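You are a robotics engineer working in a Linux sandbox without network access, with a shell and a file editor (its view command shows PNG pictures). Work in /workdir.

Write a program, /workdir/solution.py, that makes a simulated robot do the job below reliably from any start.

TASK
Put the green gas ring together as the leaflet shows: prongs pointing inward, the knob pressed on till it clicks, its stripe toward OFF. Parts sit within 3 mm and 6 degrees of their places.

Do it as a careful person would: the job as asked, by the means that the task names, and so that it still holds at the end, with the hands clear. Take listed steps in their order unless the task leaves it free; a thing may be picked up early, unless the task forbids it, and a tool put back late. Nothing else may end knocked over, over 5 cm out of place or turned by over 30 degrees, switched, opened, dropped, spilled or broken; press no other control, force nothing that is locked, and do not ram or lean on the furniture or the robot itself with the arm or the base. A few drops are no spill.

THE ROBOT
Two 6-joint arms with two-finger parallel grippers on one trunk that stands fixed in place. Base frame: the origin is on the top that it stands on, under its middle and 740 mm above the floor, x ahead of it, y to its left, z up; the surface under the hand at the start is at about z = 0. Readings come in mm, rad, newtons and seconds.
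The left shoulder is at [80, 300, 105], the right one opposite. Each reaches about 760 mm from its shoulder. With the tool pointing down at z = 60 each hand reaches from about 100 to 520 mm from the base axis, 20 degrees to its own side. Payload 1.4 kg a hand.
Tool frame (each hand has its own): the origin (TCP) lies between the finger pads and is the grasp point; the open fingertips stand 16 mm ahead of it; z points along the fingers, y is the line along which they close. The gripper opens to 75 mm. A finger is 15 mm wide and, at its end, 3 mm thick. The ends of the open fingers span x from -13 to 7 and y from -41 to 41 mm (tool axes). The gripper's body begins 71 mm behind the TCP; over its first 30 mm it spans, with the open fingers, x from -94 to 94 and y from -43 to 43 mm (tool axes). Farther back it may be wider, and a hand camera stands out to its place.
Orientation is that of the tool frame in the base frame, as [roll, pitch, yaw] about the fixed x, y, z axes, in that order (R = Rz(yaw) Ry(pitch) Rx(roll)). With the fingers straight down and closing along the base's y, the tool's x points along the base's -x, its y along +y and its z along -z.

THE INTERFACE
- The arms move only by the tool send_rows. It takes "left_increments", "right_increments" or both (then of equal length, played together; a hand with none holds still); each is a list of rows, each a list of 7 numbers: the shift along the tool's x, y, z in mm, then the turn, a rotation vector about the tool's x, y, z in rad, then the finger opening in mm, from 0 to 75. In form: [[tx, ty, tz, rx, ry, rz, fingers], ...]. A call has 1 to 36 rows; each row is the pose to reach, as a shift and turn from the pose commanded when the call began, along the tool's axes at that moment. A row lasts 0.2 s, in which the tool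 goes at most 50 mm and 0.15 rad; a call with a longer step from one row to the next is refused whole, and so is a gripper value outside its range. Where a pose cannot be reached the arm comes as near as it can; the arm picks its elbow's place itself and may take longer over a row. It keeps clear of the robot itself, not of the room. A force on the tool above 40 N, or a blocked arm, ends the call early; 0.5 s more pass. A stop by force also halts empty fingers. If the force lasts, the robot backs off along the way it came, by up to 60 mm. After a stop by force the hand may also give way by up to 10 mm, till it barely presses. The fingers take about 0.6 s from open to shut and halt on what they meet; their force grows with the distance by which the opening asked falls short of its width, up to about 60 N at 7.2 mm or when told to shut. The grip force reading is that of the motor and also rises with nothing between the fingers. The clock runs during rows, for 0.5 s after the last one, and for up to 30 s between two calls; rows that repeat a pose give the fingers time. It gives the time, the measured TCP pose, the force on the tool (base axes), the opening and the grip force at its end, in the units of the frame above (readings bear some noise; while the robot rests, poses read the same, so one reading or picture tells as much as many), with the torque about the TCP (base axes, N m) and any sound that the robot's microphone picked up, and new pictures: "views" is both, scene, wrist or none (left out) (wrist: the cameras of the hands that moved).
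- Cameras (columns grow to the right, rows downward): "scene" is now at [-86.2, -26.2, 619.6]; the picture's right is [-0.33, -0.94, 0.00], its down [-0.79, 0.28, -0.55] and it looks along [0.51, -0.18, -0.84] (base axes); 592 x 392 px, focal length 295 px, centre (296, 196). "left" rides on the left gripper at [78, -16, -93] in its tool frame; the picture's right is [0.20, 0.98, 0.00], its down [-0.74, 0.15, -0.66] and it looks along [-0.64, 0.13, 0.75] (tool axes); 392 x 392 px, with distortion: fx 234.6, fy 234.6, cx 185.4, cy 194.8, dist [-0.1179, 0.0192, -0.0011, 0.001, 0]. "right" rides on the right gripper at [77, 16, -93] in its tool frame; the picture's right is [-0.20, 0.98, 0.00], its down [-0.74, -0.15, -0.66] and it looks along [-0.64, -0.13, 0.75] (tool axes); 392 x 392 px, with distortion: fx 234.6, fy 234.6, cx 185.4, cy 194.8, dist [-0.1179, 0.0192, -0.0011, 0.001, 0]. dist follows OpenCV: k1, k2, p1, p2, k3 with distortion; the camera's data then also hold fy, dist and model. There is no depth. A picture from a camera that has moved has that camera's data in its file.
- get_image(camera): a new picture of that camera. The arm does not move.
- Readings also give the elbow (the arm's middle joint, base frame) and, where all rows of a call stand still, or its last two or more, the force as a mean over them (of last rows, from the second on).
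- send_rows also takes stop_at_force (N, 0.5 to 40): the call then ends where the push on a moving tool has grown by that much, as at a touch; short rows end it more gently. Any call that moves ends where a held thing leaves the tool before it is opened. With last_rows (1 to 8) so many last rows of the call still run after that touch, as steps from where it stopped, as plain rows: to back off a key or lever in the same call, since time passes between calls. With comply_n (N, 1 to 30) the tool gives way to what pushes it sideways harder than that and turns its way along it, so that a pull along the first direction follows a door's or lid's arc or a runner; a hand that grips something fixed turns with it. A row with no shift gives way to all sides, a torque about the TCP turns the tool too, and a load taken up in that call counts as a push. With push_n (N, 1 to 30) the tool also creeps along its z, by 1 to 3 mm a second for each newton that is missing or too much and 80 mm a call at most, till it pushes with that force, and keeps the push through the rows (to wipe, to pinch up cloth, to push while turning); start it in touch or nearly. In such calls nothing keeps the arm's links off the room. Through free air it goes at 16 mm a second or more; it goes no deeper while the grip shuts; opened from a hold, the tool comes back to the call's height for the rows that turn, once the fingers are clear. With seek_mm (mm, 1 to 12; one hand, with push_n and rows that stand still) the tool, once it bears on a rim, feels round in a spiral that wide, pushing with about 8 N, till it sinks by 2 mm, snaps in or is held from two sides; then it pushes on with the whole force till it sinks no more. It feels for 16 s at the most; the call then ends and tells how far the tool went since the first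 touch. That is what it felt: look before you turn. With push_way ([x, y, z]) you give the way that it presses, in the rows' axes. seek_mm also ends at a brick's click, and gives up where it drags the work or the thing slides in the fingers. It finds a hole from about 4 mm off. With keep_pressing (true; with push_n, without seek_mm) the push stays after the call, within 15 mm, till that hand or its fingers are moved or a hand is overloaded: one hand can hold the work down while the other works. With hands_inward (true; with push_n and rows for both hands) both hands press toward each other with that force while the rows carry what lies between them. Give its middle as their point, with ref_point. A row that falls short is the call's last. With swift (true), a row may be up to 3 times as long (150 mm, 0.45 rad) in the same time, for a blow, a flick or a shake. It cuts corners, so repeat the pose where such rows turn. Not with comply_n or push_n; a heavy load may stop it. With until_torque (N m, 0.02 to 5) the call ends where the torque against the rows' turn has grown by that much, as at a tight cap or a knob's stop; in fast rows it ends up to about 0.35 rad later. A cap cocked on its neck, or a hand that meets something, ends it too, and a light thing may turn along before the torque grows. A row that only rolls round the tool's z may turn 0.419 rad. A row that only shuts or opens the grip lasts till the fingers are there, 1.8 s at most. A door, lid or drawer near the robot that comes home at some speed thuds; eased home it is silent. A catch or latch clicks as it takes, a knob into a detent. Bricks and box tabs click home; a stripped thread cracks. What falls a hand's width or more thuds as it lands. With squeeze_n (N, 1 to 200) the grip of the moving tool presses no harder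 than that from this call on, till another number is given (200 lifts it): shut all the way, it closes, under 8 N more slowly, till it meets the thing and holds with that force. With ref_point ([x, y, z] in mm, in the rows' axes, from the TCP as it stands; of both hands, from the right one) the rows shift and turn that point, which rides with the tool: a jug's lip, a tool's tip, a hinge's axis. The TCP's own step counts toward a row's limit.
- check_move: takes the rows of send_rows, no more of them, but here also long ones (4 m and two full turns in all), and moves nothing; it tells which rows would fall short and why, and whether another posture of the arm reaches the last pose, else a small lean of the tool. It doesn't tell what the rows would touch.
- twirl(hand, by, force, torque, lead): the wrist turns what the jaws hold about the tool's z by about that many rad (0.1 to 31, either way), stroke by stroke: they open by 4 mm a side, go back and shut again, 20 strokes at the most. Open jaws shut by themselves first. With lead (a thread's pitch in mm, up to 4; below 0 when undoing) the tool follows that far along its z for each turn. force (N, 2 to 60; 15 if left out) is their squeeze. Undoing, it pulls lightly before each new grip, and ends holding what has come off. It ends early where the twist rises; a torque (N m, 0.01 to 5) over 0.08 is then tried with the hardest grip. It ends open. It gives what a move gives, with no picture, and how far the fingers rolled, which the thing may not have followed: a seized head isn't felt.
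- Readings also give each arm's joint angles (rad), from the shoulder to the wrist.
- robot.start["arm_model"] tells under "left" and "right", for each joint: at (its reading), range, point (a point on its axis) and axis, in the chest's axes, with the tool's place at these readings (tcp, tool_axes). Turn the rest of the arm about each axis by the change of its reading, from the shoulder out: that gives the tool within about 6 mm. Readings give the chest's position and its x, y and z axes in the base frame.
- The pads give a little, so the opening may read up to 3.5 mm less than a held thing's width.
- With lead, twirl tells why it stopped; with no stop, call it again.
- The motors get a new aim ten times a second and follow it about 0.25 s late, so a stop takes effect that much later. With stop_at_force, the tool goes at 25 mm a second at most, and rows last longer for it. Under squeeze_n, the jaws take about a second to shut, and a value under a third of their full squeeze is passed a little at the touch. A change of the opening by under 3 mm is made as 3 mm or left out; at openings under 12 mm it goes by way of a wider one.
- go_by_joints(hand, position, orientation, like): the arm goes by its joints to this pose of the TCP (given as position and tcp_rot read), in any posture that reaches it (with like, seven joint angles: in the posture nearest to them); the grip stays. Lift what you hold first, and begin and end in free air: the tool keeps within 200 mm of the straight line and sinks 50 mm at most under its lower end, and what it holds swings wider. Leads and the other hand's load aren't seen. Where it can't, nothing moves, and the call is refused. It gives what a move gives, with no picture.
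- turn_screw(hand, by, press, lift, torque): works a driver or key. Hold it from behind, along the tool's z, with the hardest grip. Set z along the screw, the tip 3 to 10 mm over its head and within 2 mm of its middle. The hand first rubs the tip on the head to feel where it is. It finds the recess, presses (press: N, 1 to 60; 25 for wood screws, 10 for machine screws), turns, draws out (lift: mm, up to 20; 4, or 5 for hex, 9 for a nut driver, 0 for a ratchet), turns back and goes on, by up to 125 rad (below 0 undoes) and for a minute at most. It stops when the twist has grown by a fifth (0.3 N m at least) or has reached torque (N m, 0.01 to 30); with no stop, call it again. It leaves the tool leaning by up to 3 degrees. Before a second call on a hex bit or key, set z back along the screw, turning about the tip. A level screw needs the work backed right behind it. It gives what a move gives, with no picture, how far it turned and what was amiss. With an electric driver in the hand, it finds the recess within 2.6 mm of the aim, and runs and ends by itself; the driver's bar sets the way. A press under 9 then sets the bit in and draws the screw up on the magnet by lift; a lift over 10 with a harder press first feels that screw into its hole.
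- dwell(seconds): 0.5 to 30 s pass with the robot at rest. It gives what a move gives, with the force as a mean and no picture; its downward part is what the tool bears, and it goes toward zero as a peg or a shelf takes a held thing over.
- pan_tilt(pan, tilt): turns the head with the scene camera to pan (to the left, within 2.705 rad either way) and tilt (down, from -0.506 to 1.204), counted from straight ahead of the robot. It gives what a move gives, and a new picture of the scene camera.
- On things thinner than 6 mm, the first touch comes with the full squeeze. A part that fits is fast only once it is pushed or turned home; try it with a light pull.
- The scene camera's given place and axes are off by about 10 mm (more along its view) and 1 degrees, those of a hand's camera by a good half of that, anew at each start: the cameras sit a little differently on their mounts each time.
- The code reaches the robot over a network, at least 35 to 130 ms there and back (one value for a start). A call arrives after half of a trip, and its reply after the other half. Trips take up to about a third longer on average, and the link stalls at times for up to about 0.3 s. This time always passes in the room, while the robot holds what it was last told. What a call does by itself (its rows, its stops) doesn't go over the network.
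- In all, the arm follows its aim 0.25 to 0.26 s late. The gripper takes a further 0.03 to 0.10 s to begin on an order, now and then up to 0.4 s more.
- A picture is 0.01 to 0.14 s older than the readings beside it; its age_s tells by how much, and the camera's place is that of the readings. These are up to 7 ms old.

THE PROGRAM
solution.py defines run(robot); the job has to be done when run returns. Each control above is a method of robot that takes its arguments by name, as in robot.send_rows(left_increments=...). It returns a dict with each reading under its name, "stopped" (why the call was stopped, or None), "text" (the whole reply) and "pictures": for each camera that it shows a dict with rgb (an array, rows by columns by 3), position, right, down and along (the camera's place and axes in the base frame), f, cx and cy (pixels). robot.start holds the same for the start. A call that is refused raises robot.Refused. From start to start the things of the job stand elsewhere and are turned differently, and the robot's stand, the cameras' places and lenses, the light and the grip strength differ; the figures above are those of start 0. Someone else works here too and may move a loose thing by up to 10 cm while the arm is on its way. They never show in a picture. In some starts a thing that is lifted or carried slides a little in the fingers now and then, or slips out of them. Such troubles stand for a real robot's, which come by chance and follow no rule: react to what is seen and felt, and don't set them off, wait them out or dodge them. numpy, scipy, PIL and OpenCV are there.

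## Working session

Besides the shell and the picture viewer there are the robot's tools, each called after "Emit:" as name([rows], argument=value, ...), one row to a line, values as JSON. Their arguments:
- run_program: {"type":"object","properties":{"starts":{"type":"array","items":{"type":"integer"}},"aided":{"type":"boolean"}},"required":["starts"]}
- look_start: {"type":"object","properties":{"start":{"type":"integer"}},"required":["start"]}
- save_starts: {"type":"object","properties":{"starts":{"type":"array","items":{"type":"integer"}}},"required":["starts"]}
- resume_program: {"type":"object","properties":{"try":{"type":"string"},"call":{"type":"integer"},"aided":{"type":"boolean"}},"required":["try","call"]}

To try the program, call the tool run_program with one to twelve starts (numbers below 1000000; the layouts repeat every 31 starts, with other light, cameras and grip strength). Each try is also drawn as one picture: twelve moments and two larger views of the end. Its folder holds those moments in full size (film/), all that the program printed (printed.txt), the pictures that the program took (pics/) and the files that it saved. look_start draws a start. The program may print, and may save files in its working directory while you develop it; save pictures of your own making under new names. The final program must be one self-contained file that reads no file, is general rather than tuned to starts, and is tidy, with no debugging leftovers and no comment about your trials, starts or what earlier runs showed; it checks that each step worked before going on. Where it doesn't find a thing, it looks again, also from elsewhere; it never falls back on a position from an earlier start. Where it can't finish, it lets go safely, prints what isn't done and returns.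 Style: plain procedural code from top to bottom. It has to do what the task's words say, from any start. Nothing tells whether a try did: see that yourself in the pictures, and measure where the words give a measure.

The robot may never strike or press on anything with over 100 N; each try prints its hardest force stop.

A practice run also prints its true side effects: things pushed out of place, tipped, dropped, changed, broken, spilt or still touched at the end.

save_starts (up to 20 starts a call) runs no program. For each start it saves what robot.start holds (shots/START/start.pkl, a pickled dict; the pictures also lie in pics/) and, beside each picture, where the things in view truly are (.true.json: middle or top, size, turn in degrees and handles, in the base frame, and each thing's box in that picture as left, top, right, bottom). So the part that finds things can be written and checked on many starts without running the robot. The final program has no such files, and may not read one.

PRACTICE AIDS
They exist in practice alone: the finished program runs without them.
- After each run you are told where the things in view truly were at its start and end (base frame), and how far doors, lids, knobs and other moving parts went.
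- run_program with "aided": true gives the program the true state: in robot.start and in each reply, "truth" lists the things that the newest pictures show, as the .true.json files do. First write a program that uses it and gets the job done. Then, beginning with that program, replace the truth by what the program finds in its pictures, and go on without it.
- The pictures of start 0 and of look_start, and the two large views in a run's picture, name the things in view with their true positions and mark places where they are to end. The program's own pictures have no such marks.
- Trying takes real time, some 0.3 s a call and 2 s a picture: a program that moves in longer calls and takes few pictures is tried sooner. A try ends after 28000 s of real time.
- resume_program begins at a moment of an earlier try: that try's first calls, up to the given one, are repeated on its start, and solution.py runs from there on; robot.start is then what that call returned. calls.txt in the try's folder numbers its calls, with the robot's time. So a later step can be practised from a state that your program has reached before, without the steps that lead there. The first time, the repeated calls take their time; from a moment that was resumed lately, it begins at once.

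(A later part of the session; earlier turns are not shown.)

View /workdir/v/a.png

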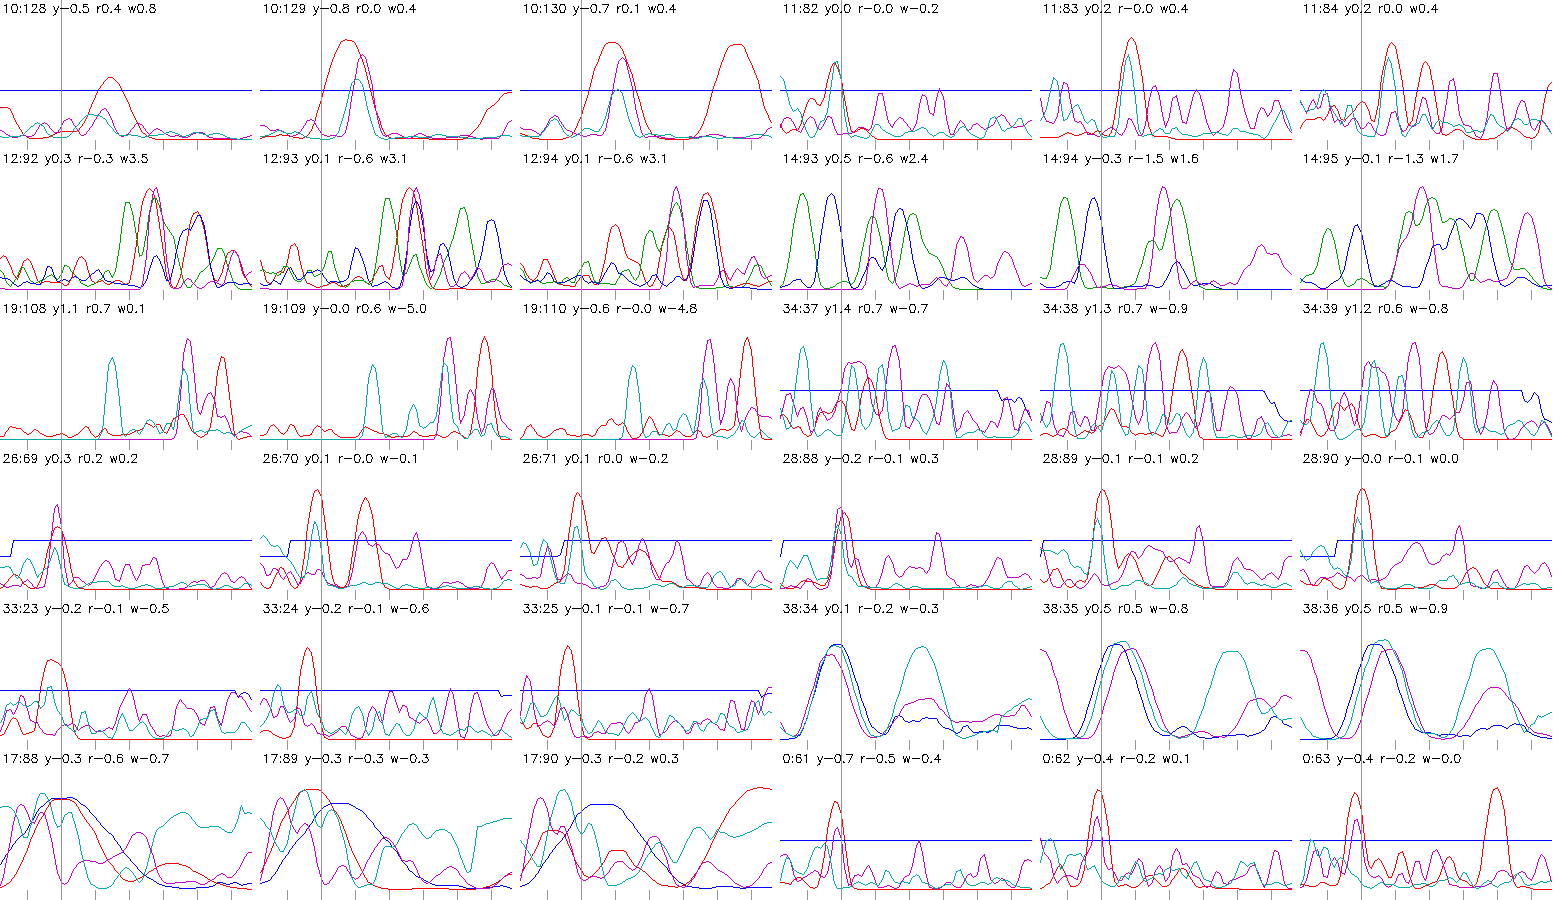

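```bash
cd /workdir; ls; ls src dev; wc -l src/*.py; cat dev/build.py; cat dev/hook.py; cat dev/t5.py
```

```text
dev
pics
runs
shots
solution.py
src
start0
tab.py
v
dev:
build.py
cal1.py
cal2.py
data.py
de1.py
de2.py
de3.py
de4.py
de5.py
de6.py
e1.py
e2.py
e3.py
e4.py
e5.py
e6.py
ed.py
fi0.py
fi1.py
h1.py
h2.py
h2_0.pkl
h2_1.pkl
h3.py
h4.py
held.pkl
hook.py
k1.py
k2.py
k3.py
k4.py
k5.py
k6.py
lay.py
m2.py
mkh.py
mont.py
o0.txt
o1.txt
pa1.pkl
pa1.py
pa2.py
pr1.py
pv.py
q1.py
q2.py
q3.py
q4.py
q5.py
q6.py
sc1.py
sc2.py
src_bak3
st1.py
st2.py
st3.py
sum.py
sum.sh
sv.py
t1.py
t2.py
t3.py
t4.py
t5.py
t6.py
t7.py
tr.sh
tx.py
v0.py
x_base.py
x_kin.py
x_look.py
xl.py
zv.py
zw.py

src:
a_geo.py
b_arm.py
c_mesh.py
d_shapes.py
e_fit.py
f_belief.py
g_room.py
h_move.py
j_plan.py
k_hand.py
l_find.py
m_run.py
   89 src/a_geo.py
   56 src/b_arm.py
   68 src/c_mesh.py
   83 src/d_shapes.py
  237 src/e_fit.py
   99 src/f_belief.py
   91 src/g_room.py
  221 src/h_move.py
  189 src/j_plan.py
  238 src/k_hand.py
  263 src/l_find.py
  114 src/m_run.py
 1748 total
import sys,glob
s=''.join(open(f).read() for f in sorted(glob.glob('/workdir/src/*.py')))
for f in sys.argv[1:]: s+='\n\n'+open('/workdir/dev/'+f).read()
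s=s.rstrip('\n')+'\n'
compile(s,'solution.py','exec');open('/workdir/solution.py','w').write(s);print(len(s.splitlines()),'lines')
import pickle,time,copy
np.set_printoptions(precision=2, suppress=True, linewidth=200)
SHAPES={};LOG=[];SHOTS=[];TXT=open('trace.txt','w')
def trace(*a):
    def f(x):
        if isinstance(x,np.ndarray) and x.shape==(6,):return str(x/[1,1,1,DEG,DEG,DEG])
        if isinstance(x,list) and x and isinstance(x[0],str):return ' | '.join(l for l in x if not l.startswith(('left_','right_','chest','head pan','time_s','truth')) and 'picture' not in l)[:400]
        if isinstance(x,(float,np.floating)):return '%.2f'%x
        return str(x)
    if a[0]=='SETBACK':LOG.append(copy.deepcopy(dict(why=str(a[1]),things=things,obstacles=obstacles,belief=belief,room=room,now={k:v for k,v in now.items() if k!='robot'})))
    print('%.0f #%d'%(now['reading']['time_s'],len(SHOTS)-1),*map(f,a),file=TXT,flush=True)
_snap=snap
def snap(hand):
    s=_snap(hand);s['n']=len(SHOTS);h=now['held'].get(hand)
    SHOTS.append(dict(shot={k:v for k,v in s.items()},fits=[],truth=TRUTH[0],tool=tool(hand),held=h and dict(name=h['name'],pose=h['pose']),t=now['reading']['time_s']))
    if h and TRUTH[0]:
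        c=apply(tool(hand)@h['pose'],sum(bounds(h['shape']))/2)
        ts=[t for t in TRUTH[0] if h['name'].split()[0] in t['name'].replace('gas ring','')]
        if ts:
            t=min(ts,key=lambda t:norm(c-t['centre']));trace('   true',apply(inv(tool(hand)),t['centre']).round(1),(t['centre']-c).round(1),t.get('tilt'),t.get('yaw'),reading(hand,'gripper_width'))
    return s
TRUTH=[None];T0=time.time();CAP=1700;MAXSET=6
class Abort(Exception):pass
class Spy:
    def __init__(s,r):s.r=r;s.Refused=r.Refused;s.start=r.start;TRUTH[0]=r.start.get('truth')
    def __getattr__(s,k):
        def f(**kw):
            if time.time()-T0>CAP or now.get('setbacks',0)>=MAXSET:raise Abort()
            x=getattr(s.r,k)(**kw)
            if x.get('truth'):TRUTH[0]=x['truth']
            if 'reading' in now and any(w in x['text'] for w in ('sound','heard','click','thud')):trace('SOUND',k,x['text'].split('\n'),[q for q in x if not q.startswith(('left','right'))])
            return x
        return f
_locate=locate
def locate(shot,shape,guess,cov,blockers=(),**k):
    f=_locate(shot,shape,guess,cov,blockers,**k)
    if 'camera' in shot and 'tries' in k:return f
    if 'n' in shot:SHOTS[shot['n']]['fits'].append(dict(shape=SHAPES.setdefault((len(shape['edges']),float(shape['edges'][:,:3].sum())),shape),free=np.packbits(shot['free']),guess=guess,cov=cov,blockers=[b.astype(np.float32) for b in blockers],fit=f,C=camera_of(shot) if 'hand' in shot else None))
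    trace('   fit',len(shape['edges']),*(('None',) if f is None else (f['share'],f['merit'],int(f['amount']),twist_to(guess,f['pose']))))
    return f
def dump(): pickle.dump(dict(log=LOG,shots=SHOTS),open('log.pkl','wb'))
_take_aim=take_aim
def take_aim(hand):
    r=now['reading']
    if r.get('stopped') or 'out of reach' in r['text']:trace('STOP',r.get('stopped'),r['text'].split('\n'))
    _take_aim(hand)
_in_reach=in_reach
def in_reach(hand,aims):
    ok=_in_reach(hand,aims)
    if not ok:trace('  no reach',hand,inverse(hand,aims[-1]).round(2).tolist(),len(aims),now['why'][:200])
    return ok
_run=run
_survey=survey
def survey():
    S=_survey()
    for s in S[:6]:s['n']=len(SHOTS);SHOTS.append(dict(shot=dict(s),fits=[],t=now['reading']['time_s']))
    return S
_find=find
def find(name):
    trace('FIND',name);_find(name);trace('FOUND',name,where(name)[:2,3].round(),round(yaw_of(where(name))/DEG))
_find_stove=find_stove
def find_stove():
    trace('FIND stove');_find_stove();trace('FOUND stove',' '.join('%s %.0f,%.0f'%(n[:2],*where(n)[:2,3]) for n in things if not things[n]['on']))
def run(robot):
    global T0
    T0=time.time()
    try:_run(Spy(robot))
    except Abort:print('aborted',round(time.time()-T0))
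    finally:
        trace('real',round(time.time()-T0),'cpu',round(time.process_time()))
        LOG.append(copy.deepcopy(dict(why='end',things=things,obstacles=obstacles,belief=belief,room=room,now={k:v for k,v in now.items() if k!='robot'})));dump()
```

```bash
cd /workdir; cat src/k_hand.py; cat src/m_run.py
```

```text
# ---------------------------------------------------------------------------
# Taking a part and putting it down, by what the hand's camera shows
# ---------------------------------------------------------------------------

SHIVER = np.array([0.6, 1.3, -1.3, 1.1, 1.1, 1.1]) * DEG


def settle(hand, T, mm=0.8, point=(0, 0, 0)):
    """Brings a point of the tool to its place at T. A dying shiver undoes the joints' friction; their sag is aimed off."""
    goal = joints_for(hand, T)
    for _ in range(4):
        q = np.clip(goal + now["sag"][hand], LOWEST, HIGHEST)
        shiver = SHIVER * np.minimum(1, np.minimum(q - LOWEST, HIGHEST - q) / np.abs(SHIVER))
        shiver *= np.clip(fold_gap(hand, q, span(hand)) / 15, 0.4, 1)
        aims = [forward(hand, q + a * (-1) ** i * shiver) for i, a in enumerate(np.r_[np.linspace(0.9, 0.1, 14), 0, 0])]
        move(hand, line(now["aim"][hand], aims[-1]) + aims)
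        now["sag"][hand] = np.clip(now["sag"][hand] + 0.5 * (goal - joints(hand)), -1.2 * DEG, 1.2 * DEG)
        miss = apply(T, point) - apply(tool(hand), point)
        trace("     settle", miss, now["sag"][hand] / DEG * [1, 1, 1, DEG, DEG, DEG], leeway(q))
        if norm(miss * [1, 1, 0.4]) < mm:
            break


def slide(hand, shift, mm=4.0):
    """Shifts the tool in a straight line from where it is aimed."""
    T = true_tool(hand, inverse(hand, now["aim"][hand]))
    aims = [aim_for(hand, U) for U in line(T, pose(shift) @ T, mm)]
    move(hand, aims + aims[-1:])


def see_base(shot, base):
    """Where the stove or the rack is, as this picture shows it."""
    slot = "stove" if base == "stove" else "loose"
    if base == "rack":
        suppose(slot, where("rack"), on_table(6, 2.5))
    fit = sight_standing(without_load(shot), slot, loaded(base), 0.27 if base == "stove" else 0.45)
    if fit is None:
        raise Lost(base)
    note(base, place_of(slot))
    return camera_of(shot) @ fit["pose"]


def see_thing(shot, name, mm):
    """Where a part is, as this picture shows it, if it is within about mm of where it was."""
    site = things[name]
    if site["on"]:
        return see_base(shot, site["on"]) @ site["pose"]
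    suppose("loose", site["pose"], on_table(mm, 0.1 if kind_of(name)["round"] else min(2 * mm, 15)))
    fit = sight_standing(shot, "loose", shape_of(name), 0.42)
    if fit is None:
        raise Lost(name)
    note(name, place_of("loose"))
    if name == "knob" and stripe_shine(shot, fit["pose"]) < 0:
        raise Lost(name)
    return camera_of(shot) @ fit["pose"]


def stripe_shine(shot, T):
    """How much brighter the knob at T (camera frame) is where its stripe should be than at the fin's other end."""
    points = np.array([[[(s * x, y, 26.9) for y in np.linspace(-2.5, 2.5, 7)] for x in range(5, 13)] for s in (1, -1)])
    grey = sample(brightness(shot, shape_of("knob"), 0.6), project(shot, apply(T, points)).reshape(16, 7, 2))
    stripe, plain = np.median(grey.max(1).reshape(2, 8), axis=1)
    return stripe - plain


def holding(hand):
    return reading(hand, "gripper_width") > 0.45 * now["held"][hand]["grip"]["width"]


def see_held(shot, base=None):
    """Updates where the part sits in the hand, and gives the pose of the stove or rack under it.

    The part counts as having slid only if that explains the picture much better.
    """
    hand = shot["hand"]
    held, T, blockers = now["held"][hand], np.eye(4), []
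    if not holding(hand):
        raise Setback(f"the {held['name']} has left the fingers")
    guess = inv(mount(hand)) @ held["pose"]
    if base:
        T = see_base(shot, base)
        behind, shape = inv(camera_of(shot)) @ T, loaded(base)
        shot = dict(shot, free=shot["free"] & ~lined(shot, shape, behind, [apply(guess, held["shape"]["triangles"])]))
        blockers = [apply(behind, shape["triangles"])]
    doubt, wide = held["doubt"] + in_fingers(held, 0.15, 0.15), held["doubt"] + in_fingers(held, 4, 6)
    fit, slid = (locate(shot, held["shape"], guess, covariance, blockers) for covariance in (doubt, wide))
    trace("   held", held["name"], *[f["share"] if f else None for f in (fit, slid)])
    margin = 0.12 if held["grip"]["width"] == PRONG_THICKNESS else 0.02
    if slid and slid["merit"] > max(0.45, fit["share"] + margin if fit else 0):
        trace("SLID", held["name"], twist_to(guess, slid["pose"]))
        fit, doubt = slid, wide
    if fit and fit["merit"] > 0.35:
        held.update(pose=mount(hand) @ fit["pose"], doubt=np.linalg.inv(np.linalg.inv(doubt) + 0.5 * fit["information"]))
    return T


def in_fingers(held, mm, degrees):
    """The covariance of a held part's pose, which the pads leave free mainly within their plane."""
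    A = adjoint(inv(held["pose"]))
    across, twist = min(mm, 0.6), min(degrees, 2.5 if held["name"] == "dish" else 1.0)
    return A @ spread(mm, across, mm, twist, degrees, twist) @ A.T


def approach(name, site, choices):
    """Goes to look at a part from above the first of these legs' grips that the robot finds in reach."""
    for leg in choices[:60]:
        hand, grip = leg["hand"], leg["grip"]
        park(other(hand))
        set_fingers(hand, grip["opening"])
        hold, leave = (in_room(s) @ pose(R=rz(turn)) @ grip["pose"]
                       for s, turn in ((things[name], leg["turn"]), (site, leg["last_turn"])))
        near = pose(rise_at(name, things[name]) * UP) @ hold
        inward = pose(4 * unit((foot(hand) - hold[:3, 3]) * [1, 1, 0]) - 2 * UP)
        if (can_stand(hand, pose(rise_at(name, site) * UP) @ leave, leave)
                and travel(hand, raised(hand, joints_for(hand, near), 35), [aim_for(hand, T) for T in (near, inward @ hold)])):
            return leg
    raise Setback(f"no way to take the {name}")


def take(name, leg, site):
    hand, grip = leg["hand"], pose(R=rz(leg["turn"])) @ leg["grip"]["pose"]
    rise = rise_at(name, things[name]) * UP
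    T = where(name)
    for _ in range(4):
        settle(hand, pose(rise) @ T @ grip, 0.8)
        T = see_thing(snap(hand), name, 3)
        miss = twist_to(pose(rise) @ T @ grip, tool(hand))
        if norm(miss[:2]) < 1.2 and norm(miss[3:]) < 1.2 * DEG:
            break
    for _ in range(3):
        shift = (T @ grip)[:3, 3] - tool(hand)[:3, 3]
        if abs(shift[2]) > 0.6:
            slide(hand, shift * [0, 0, 1])
    T = see_thing(snap(hand), name, 1.5)
    off = twist_to(tool(hand), T @ grip)
    trace("grip", name, off)
    set_fingers(hand, 0)
    width = reading(hand, "gripper_width")
    if width < 1.4 or abs(width - leg["grip"]["width"]) > 3.8:
        raise Lost(name)
    inside = nudge(np.eye(4), off * [1, 0, 1, 0, 1, name == "knob" and leg["grip"]["width"] > 20]) @ inv(grip)
    held = now["held"][hand] = dict(name=name, shape=shape_of(name), grip=leg["grip"], pose=inside,
                                    sites=(site, things[name]), tries=0, clicked=False)
    held["doubt"] = in_fingers(held, *((0.5, 0.4) if leg["grip"]["width"] == PRONG_THICKNESS else (1.2, 1.5)))
    base = things[name]["on"]
    forget(name)
    slide(hand, rise + 3 * UP)
    see_held(snap(hand), base)


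def carry(hand, site):
    """Brings the held part over a site and gives its place there, turned as suits the arm."""
    held = now["held"][hand]
    name, grip = held["name"], dict(held["grip"], pose=inv(held["pose"]))
    for _, turn in stances(hand, name, site, [grip], 0)[0][:8]:
        seat = site["pose"] @ pose(R=rz(turn))
        hold = in_room(dict(site, pose=seat)) @ grip["pose"]
        near = pose(rise_at(name, site) * UP) @ hold
        if travel(hand, raised(hand, joints_for(hand, near), 25), [aim_for(hand, T) for T in (near, hold)]):
            return dict(site, pose=seat)
    raise Setback(f"no way to carry the {name}")


def see_miss(hand, site):
    """The site's pose and how far the held part is from it, as a new picture shows them."""
    seat = see_held(snap(hand), site["on"]) @ site["pose"]
    return seat, twist_to(seat, tool(hand) @ now["held"][hand]["pose"])


def line_up(hand, site):
    """Holds the part just over its place."""
    held = now["held"][hand]
    low = (kind_of(held["name"])["entry"] if site["on"] else 3) + 4.5
    for _ in range(7):
        seat, miss = see_miss(hand, site)
        trace("align", held["name"], miss)
        if low - 3.5 < miss[2] < low + 3 and norm(miss[:2]) < 0.7 and norm(miss[3:] * [1, 1, 0.5]) < 0.9 * DEG:
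            break
        if miss[2] > low + 22 or norm(miss[:2]) > 5:
            settle(hand, pose((low + 12) * UP) @ seat @ inv(held["pose"]), 3, held["pose"][:3, 3])
        else:
            settle(hand, pose(low * UP) @ seat @ inv(held["pose"]), 0.6, held["pose"][:3, 3])


def press(hand, force, **options):
    """Lowers the tool till it pushes straight down with that force."""
    T = tool(hand)
    way = twist_to(aim_for(hand, T), aim_for(hand, pose(-UP) @ T))[:3]
    now["reading"] = now["robot"].send_rows(**rows_to(hand, [now["aim"][hand]] * (3 if options else 12)), push_n=force,
                                            push_way=list(map(float, way)), **options)
    trace("press", now["reading"]["text"].split("\n"))
    clicked = "heard" in now["reading"] and "snap" in str(now["reading"]["heard"])
    take_aim(hand)
    return clicked


def let_go(hand, site):
    held = now["held"].pop(hand)
    set_fingers(hand, min(held["grip"]["opening"], held["grip"]["width"] + (14 if held["grip"]["width"] < 60 else 7)))
    note(held["name"], site["pose"], site["on"])
    slide(hand, (kind_of(held["name"])["clear"] + 2) * UP)
    if site["on"]:
        see_placed(snap(hand), held["name"])


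def see_placed(shot, name):
    """The fit of a part that was put on the stove or rack, with how far it is from its site; None if it is out of sight."""
    site = things[name]
    base = inv(camera_of(shot)) @ see_base(shot, site["on"])
    blockers = [apply(base, loaded(site["on"], name)["triangles"])]
    fit = locate(shot, shape_of(name), base @ site["pose"], spread(2, 2, 2, 3, 3, 0.1 if kind_of(name)["round"] else 4), blockers)
    if fit is None or fit["amount"] < 25:
        return None
    fit["miss"] = twist_to(base @ site["pose"], fit["pose"])
    trace("placed", name, fit["share"], int(fit["amount"]), fit["miss"], stripe_shine(shot, fit["pose"]) if name == "knob" else "")
    return fit


def put(hand, site):
    held = now["held"][hand]
    name = held["name"]
    site, entry = carry(hand, site), kind_of(name)["entry"]
    for _ in range(4):
        line_up(hand, site)
        if site["on"]:
            held["clicked"] |= press(hand, 28 if name == "knob" else 6, seek_mm=3)
            trace("clicked", held["clicked"])
        else:
            press(hand, 2)
        held["doubt"] = held["doubt"] + in_fingers(held, 0.5, 0.7)
        _, miss = see_miss(hand, site)
        trace("after", name, miss)
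        if not site["on"] or (miss[2] < 0.45 * entry + 0.5 and norm(miss[:2]) < 5 and norm(miss[3:5]) < 5 * DEG):
            return let_go(hand, site)
        slide(hand, (entry + 8 - miss[2]) * UP)
    raise Setback(f"the {name} does not go into its place")


# ---------------------------------------------------------------------------
# The job
# ---------------------------------------------------------------------------

def begin(robot):
    now.clear()
    now.update({"robot": robot, "reading": robot.start, "aim": {}, "held": {}, "calibrated": set(), "setbacks": 0,
                "opening": {hand: 75.0 for hand in SIDE}, "sag": {hand: np.zeros(6) for hand in SIDE},
                "lost": {"stove", "leaflet", "rack", *LOOKS}, "last place": {}, "searched": set(), "looks": 0,
                "failed grips": [], "leg": None})
    begin_belief()
    begin_room()
    things.clear()
    things.update({name: dict(pose=slot, on="rack") for name, slot in zip(PRONGS, SLOTS)})
    for hand in SIDE:
        take_aim(hand)
        park(hand, joints(hand)[0])


def fetch(name, site, choices):
    """Picks up a part, if it is still where it was; else only learns where it is."""
    for hand in {leg["hand"] for leg in choices[:1]} - now["calibrated"]:
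        park(other(hand))
        return calibrate(hand)
    leg, before = approach(name, site, choices), where(name)
    see_thing(snap(leg["hand"]), name, 5)
    if norm((where(name) - before)[:3, 3]) < 15:
        trace("LEG", name, leg["hand"], leg["cost"], round(-np.arcsin(leg['grip']['pose'][2,0])/DEG), leg['grip']['width'], site['on'], site['pose'][:2,3].round())
        now["leg"] = leg
        take(name, leg, site)


def deliver(hand):
    """Puts the held part at its site or, if that has failed three times, back where it came from."""
    held = now["held"][hand]
    held["tries"] += 1
    put(hand, held["sites"][held["tries"] % 5 in (4, 0)])
    now["leg"] = None


def final_check():
    for _ in range(2):
        if shot := look_at(apply(where("stove"), [-30, 0, 80]), 220):
            for name in ORDER:
                see_placed(shot, name)
    return True


def step():
    """Does the next thing that is needed. True when the job is done."""
    unsought = [name for name in ("rack", *LOOKS) if name in now["lost"] - now["searched"]]
    if "stove" in now["lost"]:
        find_stove()
    elif "leaflet" in now["lost"]:
        measure_leaflet()
    elif unsought:
        now["searched"].add(unsought[0])
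        find(unsought[0])
    elif now["held"]:
        deliver(*now["held"])
    else:
        name = next((name for name in ORDER if not seated(name)), None)
        if name is None:
            return final_check()
        missing = [n for n in (["rack", *PRONGS] if name in PRONGS else [name]) if n in now["lost"]]
        if missing:
            find(missing[0])
        else:
            fetch(*(plan_prong() if name in PRONGS else plan_part(name)))
    return False


def recover(setback):
    """Notes what is lost and gets the hands up and clear."""
    if now["leg"]:
        now["failed grips"].append((now["leg"]["hand"], now["leg"]["grip"]))
    if isinstance(setback, Lost):
        lose(setback.name)
    for hand in SIDE:
        if hand in now["held"] and not holding(hand):
            held = now["held"].pop(hand)
            now["last place"][held["name"]] = (tool(hand) @ held["pose"])[:3, 3] * [1, 1, 0]
            lose(held["name"])
        if hand not in now["held"] and now["opening"][hand] == 0:
            set_fingers(hand, min(reading(hand, "gripper_width") + 14, 75))
        if tool(hand)[2, 3] < 150:
            lift(hand)


def lose(name):
    now["lost"].add(name)
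    now["searched"].discard(name)
    if name in LOOKS:
        forget(name)


def run(robot):
    begin(robot)
    trouble = None
    while now["setbacks"] < 25:
        try:
            if trouble:
                trouble, setback = None, trouble
                recover(setback)
            if step():
                break
        except Setback as setback:
            trace("SETBACK", setback)
            trouble = setback
            now["setbacks"] += 1
    for hand in SIDE:
        park(hand)
    todo = [name for name in ORDER if not seated(name)]
    print("Not done: " + ", ".join(todo) if todo else "The gas ring is put together.")
```

```bash
cd /workdir; cat src/a_geo.py src/b_arm.py src/c_mesh.py src/d_shapes.py
```

```text
import cv2
import numpy as np
from scipy.sparse.csgraph import dijkstra
from scipy.spatial.transform import Rotation

# ---------------------------------------------------------------------------
# Poses: 4 x 4 matrices, mm and rad
# ---------------------------------------------------------------------------

DEG = np.pi / 180
UP = np.array([0.0, 0.0, 1.0])


def rot(vector):
    return cv2.Rodrigues(np.array(vector, float))[0]


def rot_vector(R):
    return Rotation.from_matrix(R[:3, :3]).as_rotvec()


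def pose(p=(0, 0, 0), R=np.eye(3)):
    T = np.eye(4)
    T[:3, :3], T[:3, 3] = R, p
    return T


def rx(a):
    return rot([a, 0, 0])


def ry(a):
    return rot([0, a, 0])


def rz(a):
    return rot([0, 0, a])


def inv(T):
    return pose(-T[:3, :3].T @ T[:3, 3], T[:3, :3].T)


def apply(T, points):
    return np.asarray(points, float) @ T[:3, :3].T + T[:3, 3]


def nudge(T, twist):
    """T shifted and turned along its own axes."""
    return T @ pose(twist[:3], rot(twist[3:]))


def twist_to(A, B):
    """The twist for which nudge(A, twist) is B."""
    D = inv(A) @ B
    return np.r_[D[:3, 3], rot_vector(D)]


def adjoint(T):
    """Turns a twist about T's own frame into one about the frame that T is given in."""
    R = T[:3, :3]
    return np.block([[R, np.cross(T[:3, 3], R.T).T], [np.zeros((3, 3)), R]])


def spread(x, y, z, about_x, about_y, about_z):
    """A covariance from standard deviations in mm and degrees."""
    return np.diag(np.array([x, y, z, about_x * DEG, about_y * DEG, about_z * DEG]) ** 2)


def yaw_of(T):
    return np.arctan2(T[1, 0], T[0, 0])


def lean_of(T):
    return np.arccos(np.clip(T[2, 2], -1, 1))


def wrap(a):
    return (a + np.pi) % (2 * np.pi) - np.pi


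def norm(v):
    return np.linalg.norm(v, axis=-1)


def unit(v):
    return v / (norm(v)[..., None] + 1e-12)


# ---------------------------------------------------------------------------
# The arms
# ---------------------------------------------------------------------------

SIDE = {"left": 1, "right": -1}
UPPER_ARM, FOREARM, ELBOW_BEND, WRIST, HAND, CRANK = 264.0, 252.24, 0.2402, 74.0, 166.2, 44.0
LOWEST = np.array([-2.583, -1.535, 0.33, -1.535, 0.035, -2.059])
HIGHEST = np.array([3.019, 2.059, 3.054, 1.535, 3.106, 2.059])
DOWN = np.diag([-1.0, 1.0, -1.0])


def other(hand):
    return "left" if hand == "right" else "right"


def foot(hand):
    return np.array([60.0, 300.0 * SIDE[hand], 105.0])


def links(hand, q):
    """The shoulder, elbow, wrist and roll joint, and the tool's pose."""
    s = SIDE[hand]
    A = rz(-s * q[0])
    shoulder = foot(hand) + 20 * A[:, 0]
    elbow = shoulder + UPPER_ARM * A @ ry(q[1]) @ UP
    wrist = elbow + FOREARM * A @ ry(q[1] + q[2] - ELBOW_BEND) @ UP
    R = A @ ry(q[1] + q[2] + q[3])
    roller = wrist + WRIST * R[:, 2]
    R = R @ rx(s * (np.pi / 2 - q[4])) @ rz(-s * q[5])
    return np.array([shoulder, elbow, wrist, roller]), pose(roller + R @ [CRANK, 0, HAND], R)


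def forward(hand, q):
    return links(hand, q)[1]


def inverse(hand, T):
    """Joint angles for a tool pose; beyond the arm's length the elbow's angle falls below its range."""
    s = SIDE[hand]
    W = apply(T, [-CRANK, 0, -HAND]) - foot(hand)
    bearing = np.arctan2(W[1], W[0])
    M = rz(-bearing) @ T[:3, :3]
    pitch = np.arctan2(M[0, 2], M[2, 2]) % (2 * np.pi)
    r, z = norm(W[:2]) - 20 - WRIST * np.sin(pitch), W[2] - WRIST * np.cos(pitch)
    c = (r * r + z * z - UPPER_ARM ** 2 - FOREARM ** 2) / (2 * UPPER_ARM * FOREARM)
    bend = np.arccos(np.clip(c, -1, 1))
    shoulder = np.arctan2(r, z) - np.arctan2(FOREARM * np.sin(bend), UPPER_ARM + FOREARM * np.cos(bend))
    return np.array([-s * bearing, shoulder, bend + ELBOW_BEND, pitch - shoulder - bend - ELBOW_BEND,
                     np.pi / 2 + s * np.arcsin(np.clip(M[1, 2], -1, 1)), -s * np.arctan2(M[1, 0], M[1, 1])])


def leeway(q):
    """How far the joints are from their limits, and the arm from its full length."""
    return min((q - LOWEST).min(), (HIGHEST - q).min(), 1.7 * (1 - np.cos((q[2] - ELBOW_BEND) / 2)))


# ---------------------------------------------------------------------------
# Shapes: triangles that hide things, and points on the edges that show in pictures
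# ---------------------------------------------------------------------------

def loft(loops, tones, weights=None, spacing=2.0):
    """Joins closed loops by faces. Seen from outside, each loop runs to the right and the next lies above it.

    tones: how bright each band of faces looks (0 is like the background); weights: how far each loop's edge is trusted.
    """
    V = np.array(loops, float)
    W = np.roll(V, -1, axis=1)
    N = unit(np.cross(W[1:] - V[:-1], V[1:] - W[:-1]))
    weights = np.ones(len(V)) if weights is None else weights
    triangles = np.concatenate([np.stack([V[:-1], W[:-1], W[1:]], 2), np.stack([V[:-1], W[1:], V[1:]], 2)])
    edges = []
    for i in range(len(V)):
        below, above = max(i - 1, 0), min(i, len(N) - 1)
        for j in range(V.shape[1]):
            tone = tones[below] if i else 0
            edges.append((V[i, j], W[i, j], N[above, j], N[below, j], tones[above], tone, weights[i]))
            if i < len(N):
                edges.append((V[i, j], V[i + 1, j], N[i, j - 1], N[i, j], tones[i], tones[i],
                              max(weights[i], weights[i + 1])))
    rows = []
    for a, b, left, right, left_tone, right_tone, weight in edges:
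        length = norm(b - a)
        if length > 1e-6 and weight > 0:
            count = int(np.ceil(length / spacing))
            rows += [np.r_[a + (b - a) * (k + 0.5) / count, (b - a) / length, left, right, left_tone, right_tone,
                           weight * length / count / spacing] for k in range(count)]
    return {"triangles": triangles.reshape(-1, 3, 3), "edges": np.array(rows).reshape(-1, 15)}


def moved(shape, T):
    edges = shape["edges"].copy()
    edges[:, :12] = (edges[:, :12].reshape(-1, 3) @ T[:3, :3].T).reshape(-1, 12)
    edges[:, :3] += T[:3, 3]
    return dict(shape, triangles=apply(T, shape["triangles"]), edges=edges)


def joined(shapes, **more):
    return dict({key: np.concatenate([s[key] for s in shapes]) for key in ("triangles", "edges")}, **more)


def level(outline, z):
    return np.c_[outline, np.full(len(outline), z)]


def circle(radius, z, count=48):
    a = np.arange(count) * 2 * np.pi / count
    return level(radius * np.c_[np.cos(a), np.sin(a)], z)


def oblong(x0, x1, half_width, z, corner=0.01, count=1):
    """A level rectangle with rounded corners."""
    points = []
    for k, (x, y) in enumerate([(x1 - corner, half_width - corner), (x0 + corner, half_width - corner),
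                                (x0 + corner, corner - half_width), (x1 - corner, corner - half_width)]):
        a = (k + np.linspace(0, 1, count + 1)) * np.pi / 2
        points += list(np.c_[x + corner * np.cos(a), y + corner * np.sin(a)])
    return level(np.array(points), z)


def turned(profile, count=48):
    """A round shape from (radius, z, weight of this edge, tone of the face that follows)."""
    return loft([circle(r, z, count) for r, z, _, _ in profile], [p[3] for p in profile], [p[2] for p in profile])


FINGER = [(-62, 7, -72, 26, 4), (-47, 7, -62, 22.6, 3.2), (-11, 7, -28.7, 7.5, 0.85), (16, 7, -5.2, 2.8, 0)]


def fingers_shape(opening):
    """Each row of FINGER is a section: z, front x, back x, and the outer and inner y from the pad."""
    loops = [[(front, inner, z), (front, outer, z), (back, min(outer, inner + 3), z), (back, inner, z)]
             for z, front, back, outer, inner in FINGER]
    loops = np.array(loops + [[(0, 1.5, 16)] * 4]) + [0, opening / 2, 0]
    return joined([loft(side, [-1] * 4, [0, 0.5, 1, 1, 0]) for side in (loops, loops[:, ::-1] * [1, -1, 1])],
                  mix=GREY, plain=True)


GREY = (0.33, 0.34, 0.33)
PLATE_TOP, SPINDLE_X, LEAFLET_LEAN = 57.4, -112.4, 0.468
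SOCKETS = [pose(R=rz(a * DEG)) @ pose([88.3, 0, 0]) for a in (45, -45, 135, -135)]


def stove_shape():
    plate = loft([oblong(-143.1, 103, 103, z, 14.8, 5) for z in (8, PLATE_TOP)] + [level(np.zeros((24, 2)), PLATE_TOP)],
                 [0, 0], [0, 0.5, 0], 4)
    socket = loft([oblong(-15.2, 15.2, 7, PLATE_TOP, 2.5, 2), oblong(-15.2, 15.2, 7, 70.7, 2.5, 2),
                   oblong(-11.7, 11.7, 3.43, 70.7, 0.3, 2), oblong(-11.7, 11.7, 3.43, PLATE_TOP, 0.3, 2)],
                  [0, 0, -1], [0, 0.3, 1, 0])
    collar = turned([(20, PLATE_TOP, 0, 0), (20, 74, 0.3, 0), (12.8, 74, 1, -1), (12.8, PLATE_TOP, 0, 0)])
    boss = turned([(8.3, PLATE_TOP, 0, 0), (8.3, 60.4, 0.5, 0), (0, 60.4, 0, 0)], 24)
    spindle = turned([(2.93, 60.4, 1, -1), (2.93, 68.9, 1, -1), (0, 68.9, 0, 0)], 16)
    return joined([plate, collar, moved(joined([boss, spindle]), pose([SPINDLE_X, 0, 0]))]
                  + [moved(socket, T) for T in SOCKETS], mix=(0.1, 0.3, 0.6))


def dish_shape():
    return joined([turned([(60.3, 0, 0.5, -1), (66, 16.5, 1, -1), (62.5, 19, 0.5, -1), (58.85, 3.2, 0.3, -1),
                           (20.2, 0.8, 1, -1), (20.2, 0, 1, -1)], 64)], mix=(1, 0, 0))


def head_shape():
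    return joined([turned([(12.3, 0, 0.3, 0), (12.3, 14.1, 0, 0), (27, 14.1, 0.5, 0), (27, 25, 1, 0), (18.1, 25, 0.5, 0),
                           (18.1, 31, 0.5, 0), (15.2, 31, 1, -1), (8.8, 20, 0.3, -2), (8.8, 0, 0, 0)])], mix=GREY)


def ring_shape():
    return joined([turned([(27, 0, 1, -1), (27, 13.4, 1, -1), (18.7, 13.4, 1, -1), (18.7, 0, 1, -1)])],
                  mix=(-0.5, -0.5, 1), plain=True)


def cap_shape():
    return joined([turned([(18, 0, 0.3, -1), (18, 6.7, 0, -1), (28.5, 6.7, 1, -1), (28.5, 14.7, 1, -1),
                           (26.2, 17, 1, -1), (0, 17, 0, -1)])], mix=GREY)


def knob_shape():
    """The white stripe lies on the +x half of the fin."""
    disc = turned([(17.1, 0, 1, -1), (17.2, 9.2, 1, -1), (0, 9.2, 0, -1)], 32)
    fin = loft([oblong(-16, 16, 5.3, 9.2), oblong(-15.8, 15.8, 5.4, 26.9), oblong(1.8, 14.9, 1.5, 26.9),
                level(np.tile([8.4, 0], (8, 1)), 26.9)], [-1, -1, 1], [0, 1, 1.5, 0], 1.5)
    return joined([disc, fin], mix=GREY)


def prong_shape():
    """The leg stands on the origin and the arm points along +x."""
    outline = np.array([(-10.8, 0), (10.8, 0), (10.8, 55), (51.1, 63.8), (51.1, 68), (-4.6, 68), (-10.8, 57.8)])
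    spine = np.array([(0, 8), (0, 8), (2, 60), (47, 66), (47, 66), (2, 60), (2, 60)])
    plate = loft([level(spine, -2.95), level(outline, -2.95), level(outline, 2.95), level(spine, 2.95)],
                 [-1, -1, -1], [0, 1, 1, 0])
    return joined([moved(plate, pose(R=rx(np.pi / 2)))], mix=(1, 0, 0))


SLOTS = [pose([0, y, 10]) for y in (60, 20, -20, -60)]


def rack_shape():
    board = loft([oblong(-33.4, 33.4, 77.1, z) for z in (0, 8.8)] + [level(np.zeros((8, 2)), 8.8)], [0, 0], [0.3, 0.5, 0], 3)
    holder = loft([oblong(-16.2, 16.2, 8.6, z, 2.5, 2) for z in (-1.2, 14)]
                  + [oblong(-12, 12, 4, z, 0.3, 2) for z in (14, 0)], [0, 0, -1], [0, 0.2, 0.2, 0])
    return joined([board] + [moved(holder, T) for T in SLOTS], mix=(1, 0, 0))


def leaflet_shape():
    """The sheet's lower edge lies on the y axis, and the sheet leans toward +x."""
    sheet = loft([oblong(0, 297, 210, 0), oblong(0, 297, 210, 0.5), level(np.tile([150, 0], (8, 1)), 0.5)], [0, 0], [0, 1, 0], 8)
    return joined([moved(sheet, pose(R=ry(LEAFLET_LEAN - np.pi / 2)))], mix=GREY)
```

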